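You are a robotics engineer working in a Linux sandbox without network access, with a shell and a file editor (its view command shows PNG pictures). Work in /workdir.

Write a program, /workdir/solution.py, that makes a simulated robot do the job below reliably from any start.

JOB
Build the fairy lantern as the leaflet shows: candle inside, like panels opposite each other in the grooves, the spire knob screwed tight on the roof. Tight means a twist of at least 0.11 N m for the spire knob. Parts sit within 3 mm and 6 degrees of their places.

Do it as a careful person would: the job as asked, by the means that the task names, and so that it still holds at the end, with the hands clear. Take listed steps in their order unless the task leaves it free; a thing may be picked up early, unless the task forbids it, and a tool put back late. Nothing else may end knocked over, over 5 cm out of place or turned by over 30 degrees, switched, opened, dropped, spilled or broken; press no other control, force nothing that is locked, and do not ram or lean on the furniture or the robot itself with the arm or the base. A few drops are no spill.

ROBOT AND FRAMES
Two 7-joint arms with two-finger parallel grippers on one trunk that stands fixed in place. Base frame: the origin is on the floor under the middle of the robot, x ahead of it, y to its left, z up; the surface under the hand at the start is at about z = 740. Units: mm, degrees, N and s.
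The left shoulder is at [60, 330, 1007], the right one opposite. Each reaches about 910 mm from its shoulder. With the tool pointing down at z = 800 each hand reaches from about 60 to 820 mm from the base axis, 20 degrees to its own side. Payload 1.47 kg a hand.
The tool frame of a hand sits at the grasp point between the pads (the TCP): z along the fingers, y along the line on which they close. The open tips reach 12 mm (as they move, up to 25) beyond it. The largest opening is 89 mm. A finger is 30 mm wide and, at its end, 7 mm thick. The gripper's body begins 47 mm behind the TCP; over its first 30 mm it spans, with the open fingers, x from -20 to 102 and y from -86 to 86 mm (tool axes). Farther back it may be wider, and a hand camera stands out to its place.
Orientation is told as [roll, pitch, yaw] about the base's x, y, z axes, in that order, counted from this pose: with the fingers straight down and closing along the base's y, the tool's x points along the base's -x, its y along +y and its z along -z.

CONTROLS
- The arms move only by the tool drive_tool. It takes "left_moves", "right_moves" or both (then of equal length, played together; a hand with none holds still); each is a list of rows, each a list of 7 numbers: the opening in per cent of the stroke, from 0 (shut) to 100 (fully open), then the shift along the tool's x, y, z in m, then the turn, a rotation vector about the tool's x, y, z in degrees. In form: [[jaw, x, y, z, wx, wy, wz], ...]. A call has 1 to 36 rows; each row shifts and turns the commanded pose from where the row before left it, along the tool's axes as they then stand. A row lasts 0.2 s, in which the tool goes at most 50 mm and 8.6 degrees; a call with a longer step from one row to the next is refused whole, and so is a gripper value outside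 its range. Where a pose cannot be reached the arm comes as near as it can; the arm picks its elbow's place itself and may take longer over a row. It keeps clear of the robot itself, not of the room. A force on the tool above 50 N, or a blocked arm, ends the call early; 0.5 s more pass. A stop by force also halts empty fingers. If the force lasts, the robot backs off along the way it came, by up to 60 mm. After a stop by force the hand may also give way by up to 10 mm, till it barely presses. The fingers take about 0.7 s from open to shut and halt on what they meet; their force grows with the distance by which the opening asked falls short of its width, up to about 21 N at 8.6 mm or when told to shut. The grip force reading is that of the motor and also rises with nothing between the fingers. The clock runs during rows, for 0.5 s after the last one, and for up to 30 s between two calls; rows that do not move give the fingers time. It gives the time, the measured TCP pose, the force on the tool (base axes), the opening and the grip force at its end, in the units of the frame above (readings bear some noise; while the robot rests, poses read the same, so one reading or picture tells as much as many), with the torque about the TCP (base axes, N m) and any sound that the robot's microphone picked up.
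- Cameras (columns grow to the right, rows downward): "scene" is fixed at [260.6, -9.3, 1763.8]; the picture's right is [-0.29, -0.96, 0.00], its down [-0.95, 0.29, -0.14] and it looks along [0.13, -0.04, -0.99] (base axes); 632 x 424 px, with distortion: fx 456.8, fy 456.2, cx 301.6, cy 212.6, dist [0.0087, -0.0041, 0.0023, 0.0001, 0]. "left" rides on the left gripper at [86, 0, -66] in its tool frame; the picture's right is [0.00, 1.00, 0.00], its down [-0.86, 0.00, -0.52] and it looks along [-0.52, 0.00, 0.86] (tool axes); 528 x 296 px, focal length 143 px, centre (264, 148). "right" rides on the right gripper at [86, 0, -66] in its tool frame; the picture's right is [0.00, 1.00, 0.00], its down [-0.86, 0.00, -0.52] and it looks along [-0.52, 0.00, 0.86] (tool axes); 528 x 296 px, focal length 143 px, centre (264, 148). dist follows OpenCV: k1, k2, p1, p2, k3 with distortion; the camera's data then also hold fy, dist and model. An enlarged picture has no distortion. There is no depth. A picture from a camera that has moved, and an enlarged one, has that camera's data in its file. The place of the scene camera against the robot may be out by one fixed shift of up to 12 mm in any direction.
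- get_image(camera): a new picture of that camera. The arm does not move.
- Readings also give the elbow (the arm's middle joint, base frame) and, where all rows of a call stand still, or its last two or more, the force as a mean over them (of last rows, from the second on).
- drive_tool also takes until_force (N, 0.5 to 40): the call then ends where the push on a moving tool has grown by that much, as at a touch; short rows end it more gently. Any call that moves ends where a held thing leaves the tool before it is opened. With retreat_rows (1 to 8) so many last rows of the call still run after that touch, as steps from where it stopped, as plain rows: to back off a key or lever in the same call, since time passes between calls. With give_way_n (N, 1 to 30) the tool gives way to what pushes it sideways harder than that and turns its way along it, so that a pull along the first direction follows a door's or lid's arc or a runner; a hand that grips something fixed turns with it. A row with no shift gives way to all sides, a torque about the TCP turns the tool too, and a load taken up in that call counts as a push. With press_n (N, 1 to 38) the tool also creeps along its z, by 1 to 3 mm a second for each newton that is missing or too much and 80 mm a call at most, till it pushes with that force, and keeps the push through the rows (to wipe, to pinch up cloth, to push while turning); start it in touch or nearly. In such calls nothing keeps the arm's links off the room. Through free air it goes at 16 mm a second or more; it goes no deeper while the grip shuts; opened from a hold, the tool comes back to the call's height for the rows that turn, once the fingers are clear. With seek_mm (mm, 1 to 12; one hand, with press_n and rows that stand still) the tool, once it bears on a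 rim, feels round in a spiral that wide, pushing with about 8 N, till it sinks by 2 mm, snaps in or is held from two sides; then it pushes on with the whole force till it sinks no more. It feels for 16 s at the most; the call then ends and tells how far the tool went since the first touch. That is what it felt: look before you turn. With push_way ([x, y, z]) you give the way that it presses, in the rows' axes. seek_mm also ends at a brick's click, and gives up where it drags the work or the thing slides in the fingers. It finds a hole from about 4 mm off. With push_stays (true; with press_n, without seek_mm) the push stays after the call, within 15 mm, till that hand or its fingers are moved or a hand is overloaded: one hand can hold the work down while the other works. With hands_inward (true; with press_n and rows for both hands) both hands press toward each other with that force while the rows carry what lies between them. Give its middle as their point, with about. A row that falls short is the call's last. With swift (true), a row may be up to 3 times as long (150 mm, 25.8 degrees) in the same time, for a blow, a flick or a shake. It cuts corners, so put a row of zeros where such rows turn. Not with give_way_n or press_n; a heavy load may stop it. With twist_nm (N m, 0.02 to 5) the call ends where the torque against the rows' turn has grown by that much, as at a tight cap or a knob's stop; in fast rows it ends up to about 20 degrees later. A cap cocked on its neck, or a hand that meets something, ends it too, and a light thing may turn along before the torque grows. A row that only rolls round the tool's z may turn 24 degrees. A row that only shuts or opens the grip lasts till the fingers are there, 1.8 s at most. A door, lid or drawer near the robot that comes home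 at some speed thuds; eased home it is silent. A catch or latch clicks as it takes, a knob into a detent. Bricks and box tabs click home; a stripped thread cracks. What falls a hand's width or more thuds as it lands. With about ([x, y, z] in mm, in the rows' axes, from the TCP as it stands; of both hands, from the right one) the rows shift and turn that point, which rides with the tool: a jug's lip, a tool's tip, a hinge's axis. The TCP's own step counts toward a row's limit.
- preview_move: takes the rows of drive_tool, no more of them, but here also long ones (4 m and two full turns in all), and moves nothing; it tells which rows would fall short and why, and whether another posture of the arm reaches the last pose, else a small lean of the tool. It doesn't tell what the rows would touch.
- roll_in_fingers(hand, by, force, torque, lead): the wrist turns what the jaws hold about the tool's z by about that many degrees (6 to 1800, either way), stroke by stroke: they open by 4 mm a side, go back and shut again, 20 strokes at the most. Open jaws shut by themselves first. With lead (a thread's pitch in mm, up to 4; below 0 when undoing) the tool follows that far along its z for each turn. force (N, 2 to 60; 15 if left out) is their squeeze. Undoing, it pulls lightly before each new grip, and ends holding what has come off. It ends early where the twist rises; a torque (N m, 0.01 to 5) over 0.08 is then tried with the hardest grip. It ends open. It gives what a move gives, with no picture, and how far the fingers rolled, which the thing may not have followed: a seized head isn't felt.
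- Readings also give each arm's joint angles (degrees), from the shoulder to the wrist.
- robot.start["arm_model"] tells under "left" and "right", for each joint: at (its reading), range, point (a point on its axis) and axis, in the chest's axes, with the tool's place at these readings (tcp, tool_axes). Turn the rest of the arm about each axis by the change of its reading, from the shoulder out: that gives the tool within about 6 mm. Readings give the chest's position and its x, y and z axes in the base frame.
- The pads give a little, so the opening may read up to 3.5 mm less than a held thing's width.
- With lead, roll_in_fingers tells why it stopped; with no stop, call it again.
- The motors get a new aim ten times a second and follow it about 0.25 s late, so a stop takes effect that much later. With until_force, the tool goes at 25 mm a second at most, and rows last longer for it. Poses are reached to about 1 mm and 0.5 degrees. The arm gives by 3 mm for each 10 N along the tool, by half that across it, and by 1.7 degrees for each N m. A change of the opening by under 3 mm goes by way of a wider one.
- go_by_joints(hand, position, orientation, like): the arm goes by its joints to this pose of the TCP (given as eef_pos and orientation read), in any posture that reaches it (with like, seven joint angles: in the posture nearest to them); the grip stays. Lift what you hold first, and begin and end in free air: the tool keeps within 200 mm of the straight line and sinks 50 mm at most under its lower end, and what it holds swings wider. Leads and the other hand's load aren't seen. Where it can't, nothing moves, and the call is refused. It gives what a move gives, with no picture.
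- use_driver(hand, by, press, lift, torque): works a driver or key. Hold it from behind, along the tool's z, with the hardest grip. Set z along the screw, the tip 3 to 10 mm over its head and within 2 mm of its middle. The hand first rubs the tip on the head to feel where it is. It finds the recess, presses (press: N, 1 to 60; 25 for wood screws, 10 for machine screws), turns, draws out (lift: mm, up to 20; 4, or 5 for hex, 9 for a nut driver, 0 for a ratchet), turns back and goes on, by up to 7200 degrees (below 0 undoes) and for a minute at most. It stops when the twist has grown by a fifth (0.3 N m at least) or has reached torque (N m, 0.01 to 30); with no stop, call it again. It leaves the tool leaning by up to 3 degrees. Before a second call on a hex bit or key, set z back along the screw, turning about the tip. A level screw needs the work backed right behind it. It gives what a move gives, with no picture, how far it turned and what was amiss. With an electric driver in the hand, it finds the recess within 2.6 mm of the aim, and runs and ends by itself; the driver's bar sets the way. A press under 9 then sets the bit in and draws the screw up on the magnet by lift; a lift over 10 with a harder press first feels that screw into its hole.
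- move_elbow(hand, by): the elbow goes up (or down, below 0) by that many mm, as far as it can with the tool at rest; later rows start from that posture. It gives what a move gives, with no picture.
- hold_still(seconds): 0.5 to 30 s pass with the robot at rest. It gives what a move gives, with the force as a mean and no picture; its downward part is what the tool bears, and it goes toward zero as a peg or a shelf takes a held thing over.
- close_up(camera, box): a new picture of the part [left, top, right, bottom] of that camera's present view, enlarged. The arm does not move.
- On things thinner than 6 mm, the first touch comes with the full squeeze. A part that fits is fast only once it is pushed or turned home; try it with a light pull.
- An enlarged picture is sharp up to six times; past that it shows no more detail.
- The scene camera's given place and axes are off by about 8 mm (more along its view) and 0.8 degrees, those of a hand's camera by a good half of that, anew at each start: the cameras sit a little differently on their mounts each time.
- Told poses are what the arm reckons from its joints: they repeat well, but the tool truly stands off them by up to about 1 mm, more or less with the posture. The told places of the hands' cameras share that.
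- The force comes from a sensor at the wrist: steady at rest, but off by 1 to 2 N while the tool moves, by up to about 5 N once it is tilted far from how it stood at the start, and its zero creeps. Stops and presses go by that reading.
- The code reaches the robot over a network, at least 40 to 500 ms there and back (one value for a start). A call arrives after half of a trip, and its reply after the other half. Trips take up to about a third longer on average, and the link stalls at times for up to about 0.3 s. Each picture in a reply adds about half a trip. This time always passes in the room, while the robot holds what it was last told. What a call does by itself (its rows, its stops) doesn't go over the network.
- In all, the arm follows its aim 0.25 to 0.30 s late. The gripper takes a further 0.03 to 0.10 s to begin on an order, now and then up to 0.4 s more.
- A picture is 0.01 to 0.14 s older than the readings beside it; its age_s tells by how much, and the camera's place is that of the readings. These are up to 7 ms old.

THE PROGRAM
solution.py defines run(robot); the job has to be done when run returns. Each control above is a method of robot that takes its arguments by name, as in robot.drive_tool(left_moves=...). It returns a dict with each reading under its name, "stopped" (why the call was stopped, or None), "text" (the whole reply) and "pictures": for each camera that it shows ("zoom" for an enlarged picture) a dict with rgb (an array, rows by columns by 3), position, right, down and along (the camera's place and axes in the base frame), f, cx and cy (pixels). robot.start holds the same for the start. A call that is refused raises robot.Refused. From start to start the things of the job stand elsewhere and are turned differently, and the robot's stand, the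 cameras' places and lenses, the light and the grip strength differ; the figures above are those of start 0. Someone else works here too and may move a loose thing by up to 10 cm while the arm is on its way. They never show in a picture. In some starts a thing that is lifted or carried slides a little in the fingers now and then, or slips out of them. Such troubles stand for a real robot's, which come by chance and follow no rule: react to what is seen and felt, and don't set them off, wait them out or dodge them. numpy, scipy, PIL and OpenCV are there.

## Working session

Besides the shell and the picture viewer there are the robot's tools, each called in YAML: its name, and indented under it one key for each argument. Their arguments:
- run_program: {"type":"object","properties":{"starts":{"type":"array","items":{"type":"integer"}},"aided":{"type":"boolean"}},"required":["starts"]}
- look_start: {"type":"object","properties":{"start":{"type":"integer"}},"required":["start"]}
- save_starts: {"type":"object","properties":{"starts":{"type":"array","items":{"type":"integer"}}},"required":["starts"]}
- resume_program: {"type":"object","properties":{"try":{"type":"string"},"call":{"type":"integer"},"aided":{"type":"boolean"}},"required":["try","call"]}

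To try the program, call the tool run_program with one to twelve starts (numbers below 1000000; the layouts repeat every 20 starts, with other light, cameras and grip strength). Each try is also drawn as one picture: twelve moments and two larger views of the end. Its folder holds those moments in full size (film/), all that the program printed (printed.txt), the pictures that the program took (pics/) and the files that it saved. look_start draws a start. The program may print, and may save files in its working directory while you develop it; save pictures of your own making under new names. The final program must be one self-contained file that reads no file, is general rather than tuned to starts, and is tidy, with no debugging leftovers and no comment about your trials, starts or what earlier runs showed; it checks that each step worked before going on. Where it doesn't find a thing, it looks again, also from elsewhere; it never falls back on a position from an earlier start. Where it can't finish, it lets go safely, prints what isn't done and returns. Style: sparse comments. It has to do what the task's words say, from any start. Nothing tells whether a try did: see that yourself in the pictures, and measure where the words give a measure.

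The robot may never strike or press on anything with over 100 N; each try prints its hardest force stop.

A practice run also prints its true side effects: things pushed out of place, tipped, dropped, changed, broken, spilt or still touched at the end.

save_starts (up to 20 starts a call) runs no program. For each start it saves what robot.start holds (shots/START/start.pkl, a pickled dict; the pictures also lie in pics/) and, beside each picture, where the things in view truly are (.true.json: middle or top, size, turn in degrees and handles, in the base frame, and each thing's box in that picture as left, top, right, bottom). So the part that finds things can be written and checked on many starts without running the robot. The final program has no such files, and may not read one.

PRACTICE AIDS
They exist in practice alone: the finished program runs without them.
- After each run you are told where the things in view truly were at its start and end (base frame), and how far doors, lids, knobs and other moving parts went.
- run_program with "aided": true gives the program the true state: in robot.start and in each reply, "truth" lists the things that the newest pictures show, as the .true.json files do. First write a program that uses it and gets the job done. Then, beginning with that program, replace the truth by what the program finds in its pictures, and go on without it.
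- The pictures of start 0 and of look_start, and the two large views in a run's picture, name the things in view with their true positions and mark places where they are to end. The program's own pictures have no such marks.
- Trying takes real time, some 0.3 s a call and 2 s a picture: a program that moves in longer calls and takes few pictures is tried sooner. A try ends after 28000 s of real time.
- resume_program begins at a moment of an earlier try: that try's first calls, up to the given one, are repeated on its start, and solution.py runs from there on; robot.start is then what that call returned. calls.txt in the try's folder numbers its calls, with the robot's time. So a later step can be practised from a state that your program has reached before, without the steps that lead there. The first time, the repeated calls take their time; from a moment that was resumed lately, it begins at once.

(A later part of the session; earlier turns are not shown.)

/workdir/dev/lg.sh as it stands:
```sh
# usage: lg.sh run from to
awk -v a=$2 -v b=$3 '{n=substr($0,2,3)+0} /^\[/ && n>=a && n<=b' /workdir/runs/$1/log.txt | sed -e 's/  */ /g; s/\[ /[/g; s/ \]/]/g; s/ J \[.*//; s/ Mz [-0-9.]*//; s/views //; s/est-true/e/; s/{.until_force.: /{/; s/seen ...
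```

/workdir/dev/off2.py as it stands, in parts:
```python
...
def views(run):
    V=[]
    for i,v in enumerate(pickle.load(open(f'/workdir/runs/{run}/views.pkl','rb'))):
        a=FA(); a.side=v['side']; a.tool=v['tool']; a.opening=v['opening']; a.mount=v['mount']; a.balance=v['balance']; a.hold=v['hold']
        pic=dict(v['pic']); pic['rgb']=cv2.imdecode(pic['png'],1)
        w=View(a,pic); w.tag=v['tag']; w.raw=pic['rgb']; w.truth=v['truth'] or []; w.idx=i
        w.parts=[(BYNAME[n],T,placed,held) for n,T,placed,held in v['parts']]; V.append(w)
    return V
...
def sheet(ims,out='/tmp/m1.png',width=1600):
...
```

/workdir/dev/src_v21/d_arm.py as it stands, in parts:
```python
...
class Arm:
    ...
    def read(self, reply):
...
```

run_program:
  starts: [502,504,507,509,510,513,514,515]
  aided: true

```text
start 502: the program ran to its end; ended at 878 s after 390 calls; force stops 0; side effects: none; picture: runs/024_start502/film.png
truly, at the start (base frame, mm): electric candle middle [299.0, 29.0, 777.0], turned -106.0 degrees; grooved post middle [330.0, 95.0, 813.0], turned -90.0 degrees; grooved post middle [400.0, 95.0, 813.0], turned -90.0 degrees; grooved post middle [470.0, 95.0, 813.0], turned -90.0 degrees; grooved post middle [540.0, 95.0, 813.0], turned -90.0 degrees; moon panel middle [327.0, 197.0, 803.0], turned -90.0 degrees; star panel middle [397.0, 197.0, 803.0], turned -90.0 degrees; moon panel middle [537.0, 197.0, 803.0], turned -90.0 degrees; star panel middle [467.0, 197.0, 803.0], turned -90.0 degrees; lantern roof middle [472.0, -247.0, 785.0], turned 8.0 degrees; spire knob middle [362.0, -234.0, 770.0], turned 146.0 degrees; lantern base middle [445.0, -65.0, 761.0], turned -90.0 degrees; lantern project board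 middle [435.0, -65.0, 754.0], turned -90.0 degrees; purple t-shirt middle [625.0, 444.0, 775.0], its own corners (two of the hem, then the upper outer ends) [[668.0, 444.0, 745.0], [625.0, 460.0, 745.0], [576.0, 524.0, 745.0], [636.0, 338.0, 747.0]], the middle of its top edge [574.0, 420.0, 745.0], 20% lying open; lantern leaflet middle [766.0, -50.0, 873.0], turned -75.0 degrees; shirt basket middle [620.0, 440.0, 765.0], turned -90.0 degrees
truly, at the end (base frame, mm): electric candle middle [445.0, -66.0, 791.0], turned -136.0 degrees; grooved post middle [402.0, -22.0, 821.0], turned -89.0 degrees; grooved post middle [402.0, -108.0, 821.0], turned 0.0 degrees; grooved post middle [489.0, -22.0, 821.0], turned -90.0 degrees; grooved post middle [488.0, -108.0, 821.0], turned -179.0 degrees; moon panel middle [402.0, -64.0, 820.0], turned -90.0 degrees; star panel middle [446.0, -22.0, 820.0], turned 0.0 degrees; moon panel middle [489.0, -66.0, 820.0], turned -90.0 degrees; star panel middle [446.0, -108.0, 820.0], turned 0.0 degrees; lantern roof middle [446.0, -65.0, 905.0], turned 179.0 degrees; spire knob middle [446.0, -65.0, 950.0], turned -94.0 degrees; green t-shirt middle [616.0, -574.0, 775.0], its own corners (two of the hem, then the upper outer ends) [[572.0, -574.0, 745.0], [615.0, -590.0, 745.0], [664.0, -654.0, 745.0], [605.0, -468.0, 747.0]], the middle of its top edge [666.0, -549.0, 745.0], 20% lying open; shirt basket middle [620.0, -570.0, 765.0], turned -90.0 degrees; purple t-shirt middle [625.0, 444.0, 775.0], its own corners (two of the hem, then the upper outer ends) [[668.0, 444.0, 745.0], [625.0, 460.0, 745.0], [576.0, 524.0, 745.0], [636.0, 338.0, 747.0]], the middle of its top edge [574.0, 420.0, 745.0], 20% lying open; shirt basket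 middle [620.0, 440.0, 765.0], turned -90.0 degrees
Trying again: a spire knob slipped out of the fingers.
The lantern is built.
t 878 calls 390 cpu 87

start 504: the program ran to its end; ended at 904 s after 380 calls; force stops 0; side effects: none; picture: runs/024_start504/film.png
truly, at the start (base frame, mm): electric candle middle [246.0, 47.0, 766.0], turned 179.0 degrees; grooved post middle [330.0, 195.0, 813.0], turned -90.0 degrees; grooved post middle [400.0, 195.0, 813.0], turned -90.0 degrees; grooved post middle [470.0, 195.0, 813.0], turned -90.0 degrees; grooved post middle [540.0, 195.0, 813.0], turned -90.0 degrees; moon panel middle [327.0, 297.0, 803.0], turned -90.0 degrees; star panel middle [397.0, 297.0, 803.0], turned -90.0 degrees; moon panel middle [537.0, 297.0, 803.0], turned -90.0 degrees; star panel middle [467.0, 297.0, 803.0], turned -90.0 degrees; lantern roof middle [537.0, -210.0, 785.0], turned 46.0 degrees; spire knob middle [418.0, -98.0, 770.0], turned -9.0 degrees; lantern base middle [445.0, 35.0, 761.0], turned -90.0 degrees; lantern project board middle [435.0, 35.0, 754.0], turned -90.0 degrees; lantern leaflet middle [776.0, -42.0, 873.0], turned -85.0 degrees; purple t-shirt middle [625.0, 544.0, 775.0], its own corners (two of the hem, then the upper outer ends) [[668.0, 544.0, 745.0], [625.0, 560.0, 745.0], [576.0, 624.0, 745.0], [636.0, 438.0, 747.0]], the middle of its top edge [575.0, 519.0, 745.0], 20% lying open; shirt basket middle [620.0, 540.0, 765.0], turned -90.0 degrees
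truly, at the end (base frame, mm): electric candle middle [445.0, 35.0, 791.0], turned 178.0 degrees; grooved post middle [403.0, 79.0, 821.0], turned 0.0 degrees; grooved post middle [489.0, 77.0, 821.0], turned -90.0 degrees; grooved post middle [488.0, -8.0, 821.0], turned 90.0 degrees; grooved post middle [402.0, -8.0, 821.0], turned 0.0 degrees; moon panel middle [402.0, 36.0, 820.0], turned 90.0 degrees; star panel middle [446.0, 78.0, 820.0], turned -1.0 degrees; moon panel middle [489.0, 35.0, 820.0], turned -90.0 degrees; star panel middle [444.0, -8.0, 820.0], turned -1.0 degrees; lantern roof middle [446.0, 35.0, 905.0], turned -91.0 degrees; spire knob middle [446.0, 35.0, 950.0], turned -88.0 degrees; green t-shirt middle [615.0, -474.0, 775.0], its own corners (two of the hem, then the upper outer ends) [[572.0, -474.0, 745.0], [615.0, -490.0, 745.0], [664.0, -554.0, 745.0], [604.0, -368.0, 747.0]], the middle of its top edge [665.0, -449.0, 745.0], 20% lying open; shirt basket middle [620.0, -470.0, 765.0], turned -90.0 degrees; purple t-shirt middle [625.0, 544.0, 775.0], its own corners (two of the hem, then the upper outer ends) [[668.0, 544.0, 745.0], [625.0, 560.0, 745.0], [576.0, 624.0, 745.0], [636.0, 438.0, 747.0]], the middle of its top edge [575.0, 519.0, 745.0], 20% lying open; shirt basket middle [620.0, 540.0, 765.0], turned -90.0 degrees
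The lantern is built.
t 904 calls 380 cpu 73

start 507: the program ran to its end; ended at 799 s after 386 calls; force stops 0; side effects: none; picture: runs/024_start507/film.png
truly, at the start (base frame, mm): electric candle middle [394.0, -226.0, 777.0], turned -172.0 degrees; grooved post middle [330.0, 95.0, 813.0], turned -90.0 degrees; grooved post middle [400.0, 95.0, 813.0], turned -90.0 degrees; grooved post middle [470.0, 95.0, 813.0], turned -90.0 degrees; grooved post middle [540.0, 95.0, 813.0], turned -90.0 degrees; moon panel middle [327.0, 197.0, 803.0], turned -90.0 degrees; star panel middle [397.0, 197.0, 803.0], turned -90.0 degrees; moon panel middle [537.0, 197.0, 803.0], turned -90.0 degrees; star panel middle [467.0, 197.0, 803.0], turned -90.0 degrees; lantern roof middle [393.0, -366.0, 785.0], turned -54.0 degrees; spire knob middle [244.0, -227.0, 759.0], turned -175.0 degrees; lantern base middle [445.0, -65.0, 761.0], turned -90.0 degrees; lantern project board middle [435.0, -65.0, 754.0], turned -90.0 degrees; purple t-shirt middle [625.0, 444.0, 775.0], its own corners (two of the hem, then the upper outer ends) [[668.0, 444.0, 745.0], [625.0, 460.0, 745.0], [576.0, 524.0, 745.0], [636.0, 338.0, 747.0]], the middle of its top edge [574.0, 420.0, 745.0], 20% lying open; shirt basket middle [620.0, 440.0, 765.0], turned -90.0 degrees; lantern leaflet middle [769.0, -85.0, 873.0], turned -91.0 degrees
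truly, at the end (base frame, mm): electric candle middle [445.0, -65.0, 791.0], turned 8.0 degrees; grooved post middle [402.0, -22.0, 821.0], turned 1.0 degrees; grooved post middle [489.0, -22.0, 821.0], turned -91.0 degrees; grooved post middle [402.0, -108.0, 821.0], turned 0.0 degrees; grooved post middle [488.0, -109.0, 821.0], turned 180.0 degrees; moon panel middle [488.0, -66.0, 820.0], turned -90.0 degrees; star panel middle [445.0, -109.0, 820.0], turned 0.0 degrees; moon panel middle [402.0, -65.0, 820.0], turned -90.0 degrees; star panel middle [446.0, -22.0, 820.0], turned 0.0 degrees; lantern roof middle [445.0, -65.0, 905.0], turned 89.0 degrees; spire knob middle [445.0, -65.0, 950.0], turned -21.0 degrees; green t-shirt middle [616.0, -574.0, 775.0], its own corners (two of the hem, then the upper outer ends) [[572.0, -574.0, 745.0], [615.0, -590.0, 745.0], [664.0, -654.0, 745.0], [605.0, -468.0, 747.0]], the middle of its top edge [666.0, -549.0, 745.0], 20% lying open; shirt basket middle [620.0, -570.0, 765.0], turned -90.0 degrees; purple t-shirt middle [625.0, 444.0, 775.0], its own corners (two of the hem, then the upper outer ends) [[668.0, 444.0, 745.0], [625.0, 460.0, 745.0], [576.0, 524.0, 745.0], [636.0, 338.0, 747.0]], the middle of its top edge [574.0, 420.0, 745.0], 20% lying open; shirt basket middle [620.0, 440.0, 765.0], turned -90.0 degrees
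The lantern is built.
t 799 calls 386 cpu 78

start 509: the program ran to its end; ended at 920 s after 411 calls; force stops 0; side effects: none; picture: runs/024_start509/film.png
truly, at the start (base frame, mm): electric candle middle [579.0, -19.0, 777.0], turned -86.0 degrees; grooved post middle [330.0, 145.0, 813.0], turned -90.0 degrees; grooved post middle [400.0, 145.0, 813.0], turned -90.0 degrees; grooved post middle [470.0, 145.0, 813.0], turned -90.0 degrees; grooved post middle [540.0, 145.0, 813.0], turned -90.0 degrees; moon panel middle [327.0, 247.0, 803.0], turned -90.0 degrees; star panel middle [397.0, 247.0, 803.0], turned -90.0 degrees; moon panel middle [537.0, 247.0, 803.0], turned -90.0 degrees; star panel middle [467.0, 247.0, 803.0], turned -90.0 degrees; lantern roof middle [535.0, -227.0, 785.0], turned -172.0 degrees; spire knob middle [409.0, -294.0, 770.0], turned -180.0 degrees; lantern base middle [445.0, -15.0, 761.0], turned -90.0 degrees; lantern project board middle [435.0, -15.0, 754.0], turned -90.0 degrees; lantern leaflet middle [764.0, 93.0, 873.0], turned -98.0 degrees
truly, at the end (base frame, mm): electric candle middle [446.0, -15.0, 791.0], turned -27.0 degrees; grooved post middle [402.0, 28.0, 821.0], turned -90.0 degrees; grooved post middle [402.0, -58.0, 821.0], turned 1.0 degrees; grooved post middle [488.0, -58.0, 821.0], turned 90.0 degrees; grooved post middle [488.0, 28.0, 821.0], turned -88.0 degrees; moon panel middle [488.0, -16.0, 820.0], turned -90.0 degrees; star panel middle [444.0, -58.0, 820.0], turned 0.0 degrees; moon panel middle [402.0, -15.0, 820.0], turned -90.0 degrees; star panel middle [446.0, 28.0, 820.0], turned 0.0 degrees; lantern roof middle [445.0, -15.0, 905.0], turned 179.0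 degrees; spire knob middle [445.0, -15.0, 950.0], turned 4.0 degrees; green t-shirt middle [615.0, -524.0, 775.0], its own corners (two of the hem, then the upper outer ends) [[572.0, -524.0, 745.0], [615.0, -540.0, 745.0], [664.0, -604.0, 745.0], [604.0, -418.0, 747.0]], the middle of its top edge [665.0, -499.0, 745.0], 20% lying open; shirt basket middle [620.0, -520.0, 765.0], turned -90.0 degrees; purple t-shirt middle [625.0, 494.0, 775.0], its own corners (two of the hem, then the upper outer ends) [[668.0, 494.0, 745.0], [625.0, 510.0, 745.0], [576.0, 574.0, 745.0], [636.0, 388.0, 747.0]], the middle of its top edge [575.0, 469.0, 745.0], 20% lying open; shirt basket middle [620.0, 490.0, 765.0], turned -90.0 degrees
Trying again: a spire knob slipped out of the fingers.
The lantern is built.
t 920 calls 411 cpu 85

start 510: the program ran to its end; ended at 882 s after 427 calls; force stops 0; side effects: none; picture: runs/024_start510/film.png
truly, at the start (base frame, mm): electric candle middle [291.0, 67.0, 777.0], turned -149.0 degrees; grooved post middle [280.0, 195.0, 813.0], turned -90.0 degrees; grooved post middle [350.0, 195.0, 813.0], turned -90.0 degrees; grooved post middle [420.0, 195.0, 813.0], turned -90.0 degrees; grooved post middle [490.0, 195.0, 813.0], turned -90.0 degrees; moon panel middle [277.0, 297.0, 803.0], turned -90.0 degrees; star panel middle [347.0, 297.0, 803.0], turned -90.0 degrees; moon panel middle [487.0, 297.0, 803.0], turned -90.0 degrees; star panel middle [417.0, 297.0, 803.0], turned -90.0 degrees; lantern roof middle [460.0, -215.0, 785.0], turned -164.0 degrees; spire knob middle [293.0, -275.0, 770.0], turned -54.0 degrees; lantern base middle [395.0, 35.0, 761.0], turned -90.0 degrees; lantern project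 board middle [385.0, 35.0, 754.0], turned -90.0 degrees; lantern leaflet middle [724.0, 17.0, 873.0], turned -81.0 degrees
truly, at the end (base frame, mm): electric candle middle [396.0, 34.0, 791.0], turned 121.0 degrees; grooved post middle [352.0, 79.0, 821.0], turned -90.0 degrees; grooved post middle [439.0, 78.0, 821.0], turned -90.0 degrees; grooved post middle [352.0, -8.0, 821.0], turned 1.0 degrees; grooved post middle [438.0, -8.0, 821.0], turned 89.0 degrees; moon panel middle [439.0, 35.0, 820.0], turned -90.0 degrees; star panel middle [396.0, 78.0, 820.0], turned 0.0 degrees; moon panel middle [352.0, 36.0, 820.0], turned -90.0 degrees; star panel middle [395.0, -8.0, 820.0], turned 0.0 degrees; lantern roof middle [395.0, 35.0, 905.0], turned 179.0 degrees; spire knob middle [395.0, 35.0, 950.0], turned 82.0 degrees; green t-shirt middle [565.0, -474.0, 775.0], its own corners (two of the hem, then the upper outer ends) [[522.0, -474.0, 745.0], [565.0, -490.0, 745.0], [614.0, -554.0, 745.0], [554.0, -368.0, 747.0]], the middle of its top edge [615.0, -449.0, 745.0], 20% lying open; shirt basket middle [570.0, -470.0, 765.0], turned -90.0 degrees; purple t-shirt middle [575.0, 544.0, 775.0], its own corners (two of the hem, then the upper outer ends) [[618.0, 544.0, 745.0], [575.0, 560.0, 745.0], [526.0, 624.0, 745.0], [586.0, 438.0, 747.0]], the middle of its top edge [525.0, 519.0, 745.0], 20% lying open; shirt basket middle [570.0, 540.0, 765.0], turned -90.0 degrees; folded teal t-shirt middle [830.0, -430.0, 771.0], turned -89.0 degrees
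Trying again: a star panel is not in its place.
Trying again: a star panel is not in its place.
The lantern is built.
t 882 calls 427 cpu 96

start 513: the program ran to its end; ended at 876 s after 371 calls; force stops 0; side effects: none; picture: runs/024_start513/film.png
truly, at the start (base frame, mm): electric candle middle [303.0, 31.0, 766.0], turned 122.0 degrees; grooved post middle [380.0, 195.0, 813.0], turned -90.0 degrees; grooved post middle [450.0, 195.0, 813.0], turned -90.0 degrees; grooved post middle [520.0, 195.0, 813.0], turned -90.0 degrees; grooved post middle [590.0, 195.0, 813.0], turned -90.0 degrees; moon panel middle [377.0, 297.0, 803.0], turned -90.0 degrees; star panel middle [447.0, 297.0, 803.0], turned -90.0 degrees; moon panel middle [587.0, 297.0, 803.0], turned -90.0 degrees; star panel middle [517.0, 297.0, 803.0], turned -90.0 degrees; lantern roof middle [504.0, -165.0, 785.0], turned 140.0 degrees; spire knob middle [290.0, -165.0, 759.0], turned -99.0 degrees; lantern base middle [495.0, 35.0, 761.0], turned -90.0 degrees; lantern project board middle [485.0, 35.0, 754.0], turned -90.0 degrees; purple t-shirt middle [675.0, 544.0, 775.0], its own corners (two of the hem, then the upper outer ends) [[718.0, 544.0, 745.0], [675.0, 560.0, 745.0], [626.0, 624.0, 745.0], [686.0, 438.0, 747.0]], the middle of its top edge [625.0, 519.0, 745.0], 20% lying open; lantern leaflet middle [801.0, -74.0, 873.0], turned -92.0 degrees; shirt basket middle [670.0, 540.0, 765.0], turned -90.0 degrees
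truly, at the end (base frame, mm): electric candle middle [495.0, 35.0, 791.0], turned 32.0 degrees; grooved post middle [538.0, -9.0, 821.0], turned 91.0 degrees; grooved post middle [452.0, -8.0, 821.0], turned 89.0 degrees; grooved post middle [452.0, 78.0, 821.0], turned -89.0 degrees; grooved post middle [538.0, 78.0, 821.0], turned -91.0 degrees; moon panel middle [538.0, 34.0, 820.0], turned 90.0 degrees; star panel middle [495.0, -9.0, 820.0], turned 0.0 degrees; moon panel middle [452.0, 36.0, 820.0], turned -90.0 degrees; star panel middle [496.0, 78.0, 820.0], turned 0.0 degrees; lantern roof middle [496.0, 35.0, 905.0], turned 89.0 degrees; spire knob middle [496.0, 35.0, 950.0], turned 19.0 degrees; green t-shirt middle [665.0, -474.0, 775.0], its own corners (two of the hem, then the upper outer ends) [[622.0, -474.0, 745.0], [665.0, -490.0, 745.0], [714.0, -554.0, 745.0], [654.0, -368.0, 747.0]], the middle of its top edge [715.0, -449.0, 745.0], 20% lying open; shirt basket middle [670.0, -470.0, 765.0], turned -90.0 degrees; purple t-shirt middle [675.0, 544.0, 775.0], its own corners (two of the hem, then the upper outer ends) [[718.0, 544.0, 745.0], [675.0, 560.0, 745.0], [626.0, 624.0, 745.0], [686.0, 438.0, 747.0]], the middle of its top edge [625.0, 519.0, 745.0], 20% lying open; shirt basket middle [670.0, 540.0, 765.0], turned -90.0 degrees
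The lantern is built.
t 876 calls 371 cpu 72

start 514: the program ran to its end; ended at 1073 s after 479 calls; force stops 0; side effects: none; picture: runs/024_start514/film.png
truly, at the start (base frame, mm): electric candle middle [296.0, -220.0, 777.0], turned -30.0 degrees; grooved post middle [330.0, 45.0, 813.0], turned -90.0 degrees; grooved post middle [400.0, 45.0, 813.0], turned -90.0 degrees; grooved post middle [470.0, 45.0, 813.0], turned -90.0 degrees; grooved post middle [540.0, 45.0, 813.0], turned -90.0 degrees; moon panel middle [327.0, 147.0, 803.0], turned -90.0 degrees; star panel middle [397.0, 147.0, 803.0], turned -90.0 degrees; moon panel middle [537.0, 147.0, 803.0], turned -90.0 degrees; star panel middle [467.0, 147.0, 803.0], turned -90.0 degrees; lantern roof middle [457.0, -302.0, 785.0], turned 47.0 degrees; spire knob middle [292.0, -307.0, 770.0], turned 121.0 degrees; lantern base middle [445.0, -115.0, 761.0], turned -90.0 degrees; lantern project board middle [435.0, -115.0, 754.0], turned -90.0 degrees; purple t-shirt middle [625.0, 394.0, 775.0], its own corners (two of the hem, then the upper outer ends) [[668.0, 394.0, 745.0], [625.0, 410.0, 745.0], [576.0, 474.0, 745.0], [636.0, 288.0, 747.0]], the middle of its top edge [574.0, 370.0, 745.0], 20% lying open; shirt basket middle [620.0, 390.0, 765.0], turned -90.0 degrees
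truly, at the end (base frame, mm): electric candle middle [444.0, -147.0, 798.0], turned 169.0 degrees; grooved post middle [409.0, -84.0, 825.0], turned -98.0 degrees; grooved post middle [409.0, -173.0, 827.0], turned 2.0 degrees; grooved post middle [493.0, -108.0, 823.0], turned -98.0 degrees; grooved post middle [481.0, -192.0, 832.0], turned 172.0 degrees; moon panel middle [431.0, -127.0, 804.0], turned -80.0 degrees; star panel middle [397.0, 147.0, 803.0], turned -90.0 degrees; moon panel middle [487.0, -150.0, 827.0], turned -98.0 degrees; star panel middle [467.0, 147.0, 803.0], turned -90.0 degrees; lantern roof middle [457.0, -302.0, 785.0], turned 47.0 degrees; spire knob middle [292.0, -307.0, 770.0], turned 121.0 degrees; green t-shirt middle [616.0, -624.0, 775.0], its own corners (two of the hem, then the upper outer ends) [[572.0, -624.0, 745.0], [615.0, -640.0, 745.0], [664.0, -704.0, 745.0], [605.0, -518.0, 747.0]], the middle of its top edge [666.0, -599.0, 745.0], 20% lying open; shirt basket middle [620.0, -620.0, 765.0], turned -90.0 degrees; purple t-shirt middle [625.0, 394.0, 775.0], its own corners (two of the hem, then the upper outer ends) [[668.0, 394.0, 745.0], [625.0, 410.0, 745.0], [576.0, 474.0, 745.0], [636.0, 288.0, 747.0]], the middle of its top edge [574.0, 370.0, 745.0], 20% lying open
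Trying again: a post sits 7.1 mm and 7.0 degrees off.
Trying again: a base is not where it was.
Trying again: a base is nowhere to be seen.
Trying again: a base is nowhere to be seen.
Trying again: a base is nowhere to be seen.
Trying again: a base is nowhere to be seen.
Trying again: a base is nowhere to be seen.
Trying again: a base is nowhere to be seen.
Trying again: a base is nowhere to be seen.
Trying again: a base is nowhere to be seen.
Trying again: a base is nowhere to be seen.
Stopped, as a post cannot be built in. Not done: post, star panel, roof, spire knob.
t 1073 calls 479 cpu 212

start 515: the program ran to its end; ended at 858 s after 378 calls; force stops 0; side effects: none; picture: runs/024_start515/film.png
truly, at the start (base frame, mm): grooved post middle [330.0, 145.0, 813.0], turned -90.0 degrees; grooved post middle [400.0, 145.0, 813.0], turned -90.0 degrees; grooved post middle [470.0, 145.0, 813.0], turned -90.0 degrees; grooved post middle [540.0, 145.0, 813.0], turned -90.0 degrees; moon panel middle [327.0, 247.0, 803.0], turned -90.0 degrees; star panel middle [397.0, 247.0, 803.0], turned -90.0 degrees; moon panel middle [537.0, 247.0, 803.0], turned -90.0 degrees; star panel middle [467.0, 247.0, 803.0], turned -90.0 degrees; lantern roof middle [552.0, -167.0, 785.0], turned 89.0 degrees; spire knob middle [463.0, -269.0, 770.0], turned 156.0 degrees; purple t-shirt middle [625.0, 494.0, 775.0], its own corners (two of the hem, then the upper outer ends) [[668.0, 494.0, 745.0], [625.0, 510.0, 745.0], [576.0, 574.0, 745.0], [635.0, 388.0, 747.0]], the middle of its top edge [574.0, 470.0, 745.0], 20% lying open; shirt basket middle [620.0, 490.0, 765.0], turned -90.0 degrees; lantern base middle [445.0, -15.0, 761.0], turned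 -90.0 degrees; lantern project board middle [435.0, -15.0, 754.0], turned -90.0 degrees; lantern leaflet middle [752.0, 30.0, 873.0], turned -83.0 degrees
truly, at the end (base frame, mm): grooved post middle [403.0, 29.0, 821.0], turned -91.0 degrees; grooved post middle [402.0, -57.0, 821.0], turned 0.0 degrees; grooved post middle [488.0, -58.0, 821.0], turned 89.0 degrees; grooved post middle [489.0, 28.0, 821.0], turned -90.0 degrees; moon panel middle [402.0, -14.0, 820.0], turned -90.0 degrees; star panel middle [445.0, -58.0, 820.0], turned 0.0 degrees; moon panel middle [489.0, -15.0, 820.0], turned 90.0 degrees; star panel middle [446.0, 28.0, 820.0], turned -1.0 degrees; lantern roof middle [445.0, -15.0, 905.0], turned 89.0 degrees; spire knob middle [445.0, -15.0, 950.0], turned -106.0 degrees; green t-shirt middle [616.0, -524.0, 775.0], its own corners (two of the hem, then the upper outer ends) [[572.0, -524.0, 745.0], [615.0, -540.0, 745.0], [664.0, -604.0, 745.0], [605.0, -418.0, 747.0]], the middle of its top edge [666.0, -499.0, 745.0], 20% lying open; shirt basket middle [620.0, -520.0, 765.0], turned -90.0 degrees; purple t-shirt middle [625.0, 494.0, 775.0], its own corners (two of the hem, then the upper outer ends) [[668.0, 494.0, 745.0], [625.0, 510.0, 745.0], [576.0, 574.0, 745.0], [635.0, 388.0, 747.0]], the middle of its top edge [574.0, 470.0, 745.0], 20% lying open; shirt basket middle [620.0, 490.0, 765.0], turned -90.0 degrees
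The lantern is built.
t 858 calls 378 cpu 71
```

```bash
cd /workdir; python3 dev/summ.py 024
```

```text
== 024_start502 The lantern is built.
    cand/l; post/l; post/l+p; post/l+p sl3 dz-2; post/l+p; moon/l; moon/l sl18; star/l; star/l; roof/r sl11;
   [291 606] STOP drive_tool stopped in row 8 (right hand): the held thing left the tool; the commanded pose is now the measured one
   [291 606] TROUBLE in cross : a spire knob slipped out of the fingers
   [299 618] find_again [ 362.7 -250.5 770.6] lean 1.0 yaw 0.0 | est-true [-0.3 -0.5 0.6] tilt 0 yaw 117.0 cpu 9.8
    spir/r dz7; [389   871] 
== 024_start504 The lantern is built.
    cand/l; post/l+p; post/l; post/l+p; post/l+p; moon/l; moon/l; star/l; star/l; roof/r; spir/r dz7; [379   897] 
== 024_start507 The lantern is built.
    cand/r; post/l; post/l; post/l; post/l+p; moon/l; moon/l; star/l; star/l; roof/r; spir/r/p-30/c104 relay spir/r dz7; [384   792] 
== 024_start509 The lantern is built.
    cand/l; post/l+p; post/l+p; post/l+p; post/l+p; moon/l+p sl15 dz9; moon/r; star/l+p dz3; star/l; roof/r;
   [307 639] STOP drive_tool stopped in row 15 (right hand): the held thing left the tool; the commanded pose is now the measured one
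   [307 639] TROUBLE in cross : a spire knob slipped out of the fingers
   [315 651] find_again [ 416.7 -190.6 770. ] lean 0.5 yaw -0.0 | est-true [ 0.7 0.4 -0. ] tilt 0 yaw -73.0 cpu 11.8
    spir/l dz6; [409   911] 
== 024_start510 The lantern is built.
    cand/l; post/l; post/l; post/l+p; post/r; moon/l; moon/l/p-30/c51; star/l;
   [240 449] TROUBLE in inspect : a star panel is not in its place
   [249 466] find_again [394.2 -6.7 820.3] lean 0.5 yaw 90.1 | est-true [-0.8 0.3 0.3] tilt 0 yaw 0.0 cpu 9.2
    star/r; star/l;
   [294 560] TROUBLE in inspect : a star panel is not in its place
   [301 572] find_again [395.6 78.2 815.7] lean 0.3 yaw 90.0 | est-true [ 0.6 0.2 -4.3] tilt 0 yaw 0.0 cpu 9.8
    star/r; roof/r; spir/r/c64 dz7; [426   875] 
== 024_start513 The lantern is built.
    cand/l; post/l; post/l; post/l+p; post/l+p; moon/l; moon/l; star/l; star/l; roof/l; spir/l dz7; [369   869] 
== 024_start514 Stopped, as a post cannot be built in. Not done: post, star panel, roof, spire knob.
    cand/l; post/l; post/l+p; post/l+p; post/l+p; moon/l; moon/l+p dz2;
   [219 422] TROUBLE in inspect : a post sits 7.1 mm and 7.0 degrees off
   [234 450] TROUBLE in put : a base is not where it was
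   [259 509] TROUBLE in find_again : a base is nowhere to be seen
   [284 573] TROUBLE in find_again : a base is nowhere to be seen
   [311 641] TROUBLE in find_again : a base is nowhere to be seen
   [338 710] TROUBLE in find_again : a base is nowhere to be seen
   [365 777] TROUBLE in find_again : a base is nowhere to be seen
   [392 845] TROUBLE in find_again : a base is nowhere to be seen
   [419 915] TROUBLE in find_again : a base is nowhere to be seen
   [446 982] TROUBLE in find_again : a base is nowhere to be seen
   [473 1049] TROUBLE in find_again : a base is nowhere to be seen
    [476  1066] 
== 024_start515 The lantern is built.
    cand/r; post/l; post/l; post/l+p; post/l+p; moon/l; moon/r; star/l; star/l; roof/r; spir/r dz6; [376   850] 
```

View /workdir/runs/024_start514/film.png

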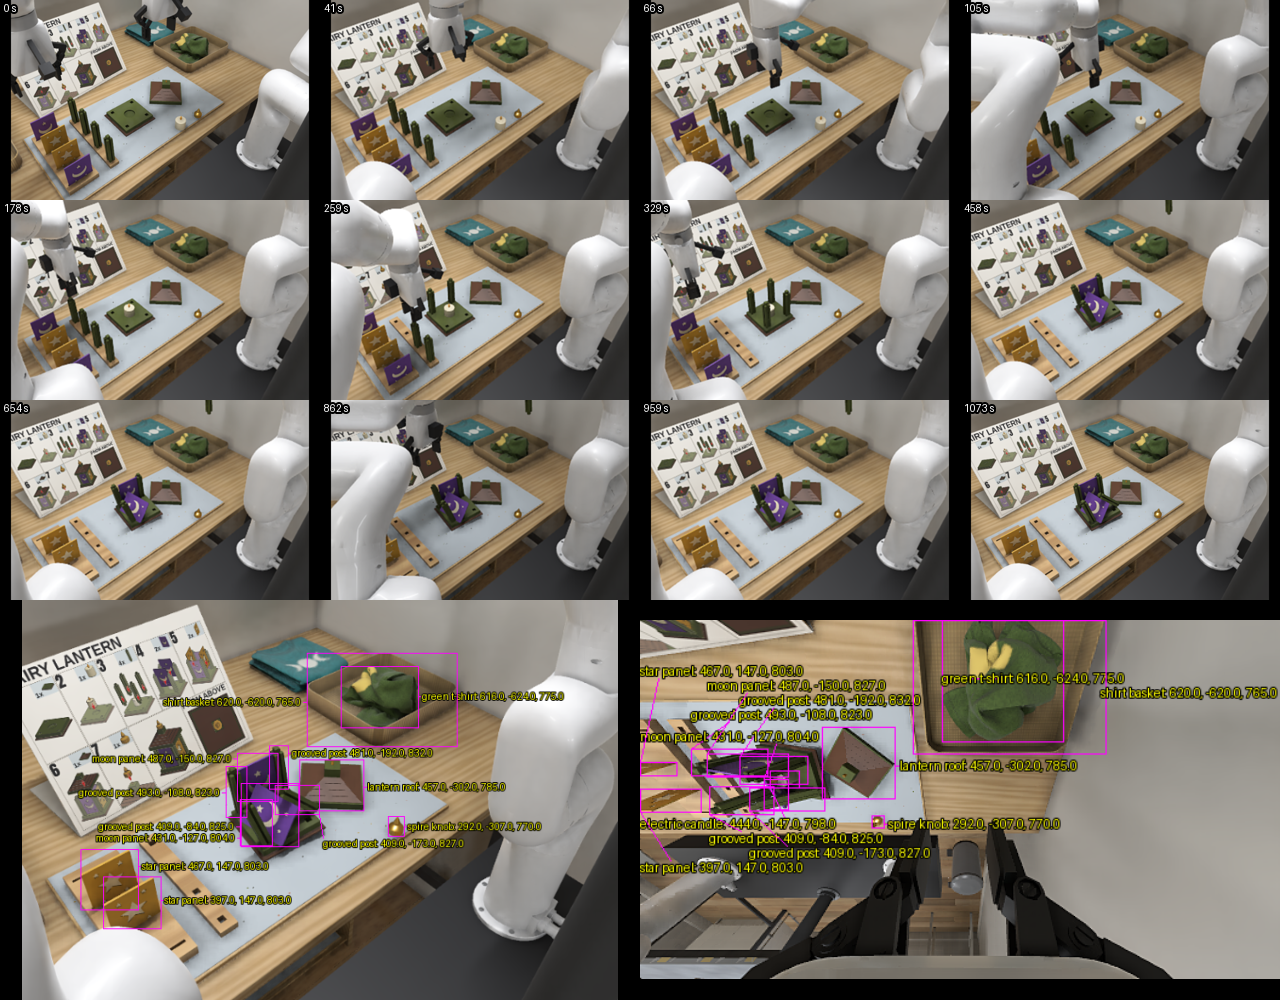

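```bash
cd /workdir; sh dev/lg.sh 024_start514 170 236 200
```

```text
[172 323] fit base [50, 51] sc 0.78 [79 79] moved [0.2 0.1 0.2 0 0 -0] [444.6 -115.7 761.2] lean 0.0 yaw 0.2 | e [-0.4 -0.7 0.2] tilt 0 yaw -90.0
[172 323] fit post [50, 51] sc 0.77 [78 79] moved [-0.6 0.6 0 -0.1 0 -0] [401.4 -72.7 821.2] lean 0.1 yaw 0.1 | e [-0.6 -0.7 0.2] tilt 0 yaw -90.0
[172 323] fit post [50, 51] sc 0.77 [79 79] moved [-0.7 0.7 0.1 -0 0.1 0.1] [401.3 -72.6 821.3] lean 0.1 yaw 0.2 | e [-0.7 -0.6 0.3] tilt 0 yaw -90.0
[172 323] inspect ok 
[172 323] plan moon cost 8.9 left at [537 146.4 802.9] pitch 0 w 3 -> [42.5 0 20] 
[176 332] fit moon [52, 53] sc 0.86 [87 89] moved [-0.3 0.1 1 0.2 -0.6 0] [536.6 146.5 803.9] lean 3.7 yaw 0.0 | e [-0.4 -0.5 0.9] tilt 4 yaw -90.0
[176 332] plan moon cost 9.3 left at [536.6 146.5 803.9] pitch 0 w 3 -> [42.5 0 20] 
[178 336] fit moon [52, 53, 54] sc 0.87 [87 89 88] moved [0.1 -0.1 0.1 -0 0 0.1] [536.7 146.5 804] lean 3.7 yaw 0.1 | e [-0.3 -0.5 1] tilt 4 yaw -90.0
[181 342] seize left tcp [533.9 146.3 847.7] yaw 90 tip [-0.2 -3.6] w 3.2 F [0.2 -0.1 0.4]
[184 348] track_load slid 0.0 [486.8 -115 945.7] lean 0.3 yaw 0.2 | e [-0.2 -1 0.7] tilt 0 yaw -90.0 
[184 348] fit base [55] sc 0.75 [76] moved [-0.1 -0.2 0.2 0 0 0] [444.4 -115.9 761.2] lean 0.0 yaw 0.2 | e [-0.6 -0.9 0.2] tilt 0 yaw -90.0
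[186 355] drive 26 {6.0} STOPPED left tcp [487.7 -116.3 865.3] yaw 90 tip [0 -0.2] w 3.2 F [-0.1 -0.1 0.4]
[186 355] put dz 0.8 left tcp [487.7 -116.3 865.3] yaw 90 tip [0 -0.2] w 3.2 F [-0.1 -0.1 0.4]
[193 366] fit base [56, 57] sc 0.80 [81 80] moved [0.2 0.1 0.2 0 0 -0.1] [444.7 -115.8 761.2] lean 0.0 yaw 0.1 | e [-0.3 -0.8 0.2] tilt 0 yaw -90.0
[193 366] fit moon [56, 57] sc 0.79 [82 80] moved [0.9 -0 0 0.1 -0.4 0.1] [488.1 -115.7 820.7] lean 0.4 yaw 0.2 | e [0.1 -0.7 0.7] tilt 0 yaw -90.0
[193 366] fit moon [56, 57] sc 0.81 [86 77] moved [1.1 -0.1 0.5 0.3 -0.6 0.1] [488.3 -115.7 821.2] lean 0.6 yaw 0.2 | e [0.3 -0.7 1.2] tilt 0 yaw -90.0
[193 366] inspect ok 
[193 366] plan moon cost 11.7 left at [326.7 146.7 804.2] pitch 0 w 3 -> [-42.5 0 20] 
[198 376] fit moon [58, 59] sc 0.87 [89 89] moved [-0.1 0.3 -0.5 -0 -1.2 -0] [326.6 147 803.6] lean 3.7 yaw 0.0 | e [-0.4 -0 0.6] tilt 4 yaw -90.0
[198 376] plan moon cost 13.6 left at [326.6 147 803.6] pitch 0 w 3 -> [-42.5 0 20] 
[200 381] fit moon [58, 59, 60] sc 0.88 [89 90 89] moved [0 -0 -0 -0 -0 -0] [326.6 146.9 803.6] lean 3.8 yaw 0.0 | e [-0.4 -0.1 0.6] tilt 4 yaw -90.0
[203 386] seize left tcp [324.1 146.4 847.9] yaw 90 tip [-0 -3.7] w 3.2 F [-0.2 0 0.1]
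[206 393] track_load slid 0.0 [402.9 -116.6 944.9] lean 0.2 yaw -0.1 | e [-1.1 -0.6 0.9] tilt 0 yaw -90.0 
[206 393] fit base [61] sc 0.78 [78] moved [-0.2 -0 0.3 0 0 0] [444.5 -115.8 761.3] lean 0.0 yaw 0.1 | e [-0.5 -0.8 0.3] tilt 0 yaw -90.0
[208 400] drive 27 {6.0} STOPPED left tcp [402.2 -117.9 869.8] yaw 90 tip [-0.1 -0.2] w 3.2 F [-0.3 -0.6 -0.2]
[209 404] drive 14 {'press_n': 8, 'give_way_n': 1.5} left tcp [402.6 -117.6 867.6] yaw 90 tip [-0.3 0] w 3.2 F [-0.8 0.3 7.6]
[209 404] put dz 2.4 left tcp [402.6 -117.6 867.6] yaw 90 tip [-0.3 0] w 3.2 F [-0.8 0.3 7.6]
[215 414] fit base [62, 63] sc 0.71 [75 68] moved [0.3 0 0.2 -0 0 0.1] [444.8 -115.8 761.2] lean 0.0 yaw 0.2 | e [-0.2 -0.8 0.2] tilt 0 yaw -90.0
[215 414] fit moon [62, 63] sc 0.82 [87 77] moved [-0.1 -0 0.1 0.1 -0 -0.3] [402.2 -115.9 820.8] lean 0.1 yaw -0.1 | e [-0.8 1.1 -2.2] tilt 0 yaw -90.0
[215 414] fit moon [62, 63] sc 0.84 [89 81] moved [-0.1 -0.4 2 0.6 0 -0.4] [402.2 -116.4 822.8] lean 0.6 yaw -0.2 | e [-0.8 0.6 -0.2] tilt 0 yaw -90.0
[215 414] inspect ok 
[219 422] fit base [64, 65] sc 0.78 [76 82] moved [-0.2 -0.1 0.2 0 0 -0] [444.7 -115.8 761.2] lean 0.0 yaw 0.2 | e [-0.3 -0.8 0.2] tilt 0 yaw -90.0
[219 422] fit post [64, 65] sc 0.26 [19 34] moved [0.1 -0.2 -0 0 0 -0] [402.4 -158.7 821.1] lean 0.0 yaw 0.2 | e [-0.6 6.3 -0.9] tilt 7 yaw 0.0
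[219 422] fit post [64, 65] sc 0.71 [77 68] moved [-0.6 -7 1 7 0 -0.1] [401.8 -165.4 822.2] lean 7.0 yaw 0.1 | e [-1.2 -0.4 0.2] tilt 7 yaw 0.0
[219 422] TROUBLE in inspect : a post sits 7.1 mm and 7.0 degrees off
[219 422] plan post cost 9.4 right at [401.8 -165.4 822.2] pitch 0 w 18 -> [-42.5 -42.5 10] 
[225 434] fit post [66, 67] sc 0.80 [84 79] moved [1.8 0.8 -0.2 0.2 -0 -0.1] [403.6 -164.7 822] lean 7.2 yaw -0.1 | e [0.6 0.3 0] tilt 7 yaw 0.0
[225 434] plan post cost 8.8 right at [403.6 -164.7 822] pitch 0 w 18 -> [-42.5 -42.5 10] 
[228 440] fit post [66, 67, 68] sc 0.80 [84 78 79] moved [-0.1 -0 0 0 -0.1 0.3] [403.5 -164.7 822] lean 7.3 yaw 0.2 | e [0.5 0.3 0] tilt 7 yaw 0.0
[231 446] seize right tcp [403.2 -169.7 860.1] yaw -90 tip [7.4 0.1] w 18.3 F [0.2 0.3 0.3]
[234 450] track_load slid 0.0 [402.2 -159.6 845.4] lean 0.3 yaw -0.1 | e [1.2 17.4 -8.6] tilt 14 yaw -1.0 
[234 450] fit base [69] sc 0.15 [15] moved [-0.7 -1 0 0 -0 -1.1] [444 -116.9 761] lean 0.0 yaw -0.9 | e [-2 37.1 -18] tilt 17 yaw -94.0
[234 450] fit base [69] sc 0.18 [19] moved [3.4 -2.9 -0.1 0 -0 -4.4] [448 -118.7 760.9] lean 0.0 yaw -4.2 | e [2 35.3 -18.1] tilt 17 yaw -94.0
[234 450] TROUBLE in put : a base is not where it was
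```

```bash
cd /workdir; sh dev/lg.sh 024_start510 222 325 200
```

```text
[222 417] fit star [64, 65] sc 0.83 [85 85] moved [0.6 1.1 13.1 -0 -0.2 0.3] [417 297.2 803.5] lean 3.8 yaw 0.1 | e [-0 0.2 0.5] tilt 4 yaw -90.0
[222 417] plan star cost 11.0 left at [417 297.2 803.5] pitch 0 w 3 -> [0 -42.5 20] 
[224 421] fit star [64, 65, 66] sc 0.84 [85 85 86] moved [0 -0 0.3 0 0.1 0] [417 297.1 803.7] lean 3.7 yaw 0.1 | e [0 0.1 0.7] tilt 4 yaw -90.0
[227 426] seize left tcp [414.7 297.3 848.3] yaw 90 tip [0.1 -3.8] w 3.2 F [0.1 -0.3 0.2]
[230 432] track_load slid 0.0 [395.5 -7.6 943.7] lean 0.2 yaw 90.0 | e [0.5 0.4 0.7] tilt 0 yaw 0.0 
[230 432] fit base [67] sc 0.78 [78] moved [0.1 0.3 0.2 0 0 0] [395.4 35.2 761.1] lean 0.0 yaw -0.0 | e [0.4 0.2 0.1] tilt 0 yaw -90.0
[232 439] drive 26 {6.0} STOPPED left tcp [394.8 -7.5 865.6] yaw 180 tip [0.2 0.3] w 3.2 F [-0.1 -0.2 0.7]
[232 439] put dz 0.4 left tcp [394.8 -7.5 865.6] yaw 180 tip [0.2 0.3] w 3.2 F [-0.1 -0.2 0.7]
[240 449] fit base [68, 69] sc 0.79 [79 79] moved [-0.2 -0.1 0.1 0 0 0.1] [395.2 35.1 761.1] lean 0.0 yaw 0.1 | e [0.2 0.1 0.1] tilt 0 yaw -90.0
[240 449] fit star [68, 69] sc 0.39 [81 27] moved [0.2 0 -0 -0 0.2 -0] [395.3 -7.2 820.6] lean 0.2 yaw 90.1 | e [0.3 -0.2 0.6] tilt 0 yaw 0.0
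[240 449] fit star [68, 69] sc 0.43 [81 28] moved [0.2 0.1 -0.7 0.4 0.2 0] [395.2 -7.2 820] lean 0.4 yaw 90.1 | e [0.2 -0.2 -0] tilt 0 yaw 0.0
[240 449] TROUBLE in inspect : a star is not in its place
[249 466] find_again [394.2 -6.7 820.3] lean 0.5 yaw 90.1 | e [-0.8 0.3 0.3] tilt 0 yaw 0.0 cpu 9.2
[249 466] plan star cost 23.1 right at [394.2 -6.7 820.3] pitch 0 w 3 -> [0 -42.5 20] 
[254 483] fit star [73, 74] sc 0.81 [85 87] moved [-0.3 -0.6 0.1 -0 0 -0.4] [394.7 -7.1 820.4] lean 0.5 yaw 89.7 | e [-0.3 -0.1 0.4] tilt 0 yaw 0.0
[254 483] plan star cost 23.1 right at [394.7 -7.1 820.4] pitch 0 w 3 -> [0 -42.5 20] 
[257 487] fit star [73, 74, 75] sc 0.78 [84 87 74] moved [-0 -0.1 -0.1 -0.1 -0 0.1] [394.8 -7.1 820.3] lean 0.5 yaw 89.8 | e [-0.2 -0.1 0.3] tilt 0 yaw 0.0
[260 492] seize right tcp [395.2 -7.6 864.5] yaw 180 tip [0.3 0.4] w 3.2 F [0.2 0.3 -0.4]
[263 497] track_load slid -0.0 [395 -7.9 944.7] lean 0.2 yaw 90.2 | e [-0 0.1 -0.3] tilt 0 yaw 0.0 
[263 497] fit base [76] sc 0.76 [77] moved [-0.4 -0.4 0.2 0 0 -0.2] [394.8 34.7 761.1] lean 0.0 yaw -0.1 | e [-0.2 -0.3 0.1] tilt 0 yaw -90.0
[265 504] drive 26 {6.0} STOPPED right tcp [394.8 -7.9 864.3] yaw -180 tip [0.1 -0.1] w 3.2 F [0.1 0.3 -0.1]
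[265 504] put dz -0.6 right tcp [394.8 -7.9 864.3] yaw -180 tip [0.1 -0.1] w 3.2 F [0.1 0.3 -0.1]
[271 513] fit base [77, 78] sc 0.78 [79 78] moved [-0 0.2 0.4 0 0 0.1] [394.8 34.9 761.4] lean 0.0 yaw 0.1 | e [-0.2 -0.1 0.4] tilt 0 yaw -90.0
[271 513] fit star [77, 78] sc 0.73 [72 77] moved [-0.6 0.1 -0 -0 0.4 -0] [394.7 -8.2 820.9] lean 0.4 yaw 90.1 | e [-0.3 -0.2 0.9] tilt 0 yaw 0.0
[271 513] fit star [77, 78] sc 0.75 [77 77] moved [-0.3 0.9 -0.4 0.5 0.1 0.1] [393.9 -7.9 820.5] lean 0.6 yaw 90.2 | e [-1.1 0.1 0.5] tilt 0 yaw 0.0
[271 513] inspect ok 
[271 513] plan star cost 27.5 left at [347.6 296.8 796.9] pitch 0 w 3 -> [0 42.5 20] 
[276 526] fit star [79, 80] sc 0.84 [87 85] moved [-0.3 0.5 6.6 -0.1 -0.5 0.1] [346.9 297.3 803.4] lean 4.1 yaw 0.0 | e [-0.1 0.3 0.4] tilt 4 yaw -90.0
[276 526] plan star cost 27.1 left at [346.9 297.3 803.4] pitch 0 w 3 -> [0 42.5 20] 
[278 531] fit star [79, 80, 81] sc 0.85 [87 85 85] moved [0.1 -0 0.2 0 0.1 0] [346.9 297.3 803.7] lean 4.0 yaw 0.0 | e [-0.1 0.3 0.7] tilt 4 yaw -90.0
[281 537] seize left tcp [343.7 297.6 848.1] yaw 90 tip [0.1 -4.2] w 3.2 F [0 -0.3 0.2]
[284 542] track_load slid 0.0 [394.1 77.1 944.2] lean 0.3 yaw 90.0 | e [0.1 0.1 0.2] tilt 0 yaw 0.0 
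[284 542] fit base [82] sc 0.78 [78] moved [0.5 0.5 0.2 -0 0 0] [395.3 35.4 761.2] lean 0.0 yaw 0.1 | e [0.3 0.4 0.2] tilt 0 yaw -90.0
[286 550] drive 26 {6.0} STOPPED left tcp [394.6 77.6 865.1] yaw 180 tip [0.1 -0.1] w 3.2 F [0.1 -0.4 0.8]
[286 550] put dz -0.1 left tcp [394.6 77.6 865.1] yaw 180 tip [0.1 -0.1] w 3.2 F [0.1 -0.4 0.8]
[294 560] fit base [83, 84] sc 0.75 [78 72] moved [0.3 0 0.6 -0 0 0] [395.6 35.4 761.6] lean 0.0 yaw 0.1 | e [0.6 0.4 0.6] tilt 0 yaw -90.0
[294 560] fit star [83, 84] sc 0.45 [78 26] moved [0.1 0 -0 0 0.2 -0.2] [395.5 78 821] lean 0.2 yaw 89.9 | e [0.5 0 1] tilt 0 yaw 0.0
[294 560] fit star [83, 84] sc 0.53 [78 34] moved [0.2 0.3 -0.3 0.2 0.3 -0.2] [395.2 78.1 820.7] lean 0.3 yaw 89.9 | e [0.2 0.1 0.7] tilt 0 yaw 0.0
[294 560] TROUBLE in inspect : a star is not in its place
[301 572] find_again [395.6 78.2 815.7] lean 0.3 yaw 90.0 | e [0.6 0.2 -4.3] tilt 0 yaw 0.0 cpu 9.8
[301 572] plan star cost 24.8 right at [395.6 78.2 815.7] pitch 0 w 3 -> [0 42.5 20] 
[307 592] fit star [88, 89] sc 0.66 [79 64] moved [-0.2 0.5 3.1 0.2 -0.4 -0.1] [395.1 78 818.8] lean 0.4 yaw 89.9 | e [0.1 0 -1.2] tilt 0 yaw 0.0
[307 592] plan star cost 23.6 right at [395.1 78 818.8] pitch 0 w 3 -> [0 42.5 20] 
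[309 597] fit star [88, 89, 90] sc 0.70 [79 64 74] moved [-0 0 0.6 0 -0.1 -0] [395.1 78 819.4] lean 0.5 yaw 89.9 | e [0.1 0 -0.6] tilt 0 yaw 0.0
[312 603] seize right tcp [395.2 77.9 864.4] yaw 180 tip [0.2 0.3] w 3.2 F [-0.4 -0.1 -0.3]
[315 607] track_load slid -0.0 [395.3 77.5 945.3] lean 0.1 yaw 89.9 | e [0.3 -0.5 -1.7] tilt 0 yaw 0.0 
[315 607] fit base [91] sc 0.75 [76] moved [-0.7 -0.4 0.2 -0 0 -0.1] [394.9 34.9 761.1] lean 0.0 yaw 0.0 | e [-0.1 -0.1 0.1] tilt 0 yaw -90.0
[317 614] drive 27 {6.0} STOPPED right tcp [395.1 77.6 864.4] yaw 180 tip [-0.1 -0.1] w 3.2 F [0.3 -0.2 -0.2]
[317 614] put dz -1.2 right tcp [395.1 77.6 864.4] yaw 180 tip [-0.1 -0.1] w 3.2 F [0.3 -0.2 -0.2]
[323 623] fit base [92, 93] sc 0.75 [79 71] moved [0.1 -0.1 0.4 0 0 0] [395.1 34.8 761.4] lean 0.0 yaw 0.0 | e [0.1 -0.2 0.4] tilt 0 yaw -90.0
[323 623] fit star [92, 93] sc 0.65 [79 59] moved [0.4 0.1 0 0 0.3 -0] [395 77.7 820.9] lean 0.3 yaw 90.0 | e [0 -0.3 0.9] tilt 0 yaw 0.0
[323 623] fit star [92, 93] sc 0.66 [79 59] moved [0.5 0.7 -0.5 0.3 0.3 -0.1] [394.4 77.8 820.4] lean 0.5 yaw 90.0 | e [-0.6 -0.2 0.4] tilt 0 yaw 0.0
[323 623] inspect ok 
[323 623] plan roof cost 2.8 right at [460 -214.9 784.2] pitch 0 w 30 -> [0 0 120] 
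```

```bash
cd /workdir; cat > /tmp/t1.py <<'EOF'
exec(open('/workdir/dev/off2.py').read())
V=views('024_start514'); W=views('024_start510')
sheet([V[i].raw for i in (61,62,63,64,65,66)]+[W[i].raw for i in (68,69,84)])
EOF
python3 /tmp/t1.py; cat dev/aim.py | head -30
```

```text
import re,sys,glob,numpy as np
np.set_printoptions(precision=1,suppress=True)
def vec(s): return np.array([float(x) for x in s.split()])
for d in sys.argv[1:]:
  for run in sorted(glob.glob(f'/workdir/runs/{d}*')):
    out=[]
    place=None
    for l in open(run+'/log.txt'):
        t=l[12:]
        m=re.match(r'plan (.*) cost .* -> \[(.*)\]',t)
        if m: kind,place,first=m[1],vec(m[2]),True; tl=None
        m=re.match(r'track_load slid (\S+) \[(.*?)\].*est-true \[(.*?)\]',t)
        if m: tl=(vec(m[2]),vec(m[3]))
        m=re.match(r'\s*fit base .*moved \[.*?\] \[(.*?)\] lean \S+ yaw (\S+) \| est-true \[(.*?)\]',t)
        if m: base=(vec(m[1]),np.radians(float(m[2])),vec(m[3]))
        m=re.match(r'\s*drive \d+ \{.until_force.*STOPPED (\w+) tcp \[(.*?)\]',t)
        if m and place is not None and kind=='post' and first and tl:
            first=False; c,s=np.cos(base[1]),np.sin(base[1]); sock=base[0][:2]+np.array([[c,-s],[s,c]])@place[:2]
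            tcp=vec(m[2]); out.append(f"{m[1][0]} aim{tcp[:2]-sock} vis{(base[2]-tl[1])[:2]} z{tcp[2]-859.3:.0f}")
    print(run[-12:],' | '.join(out))
```

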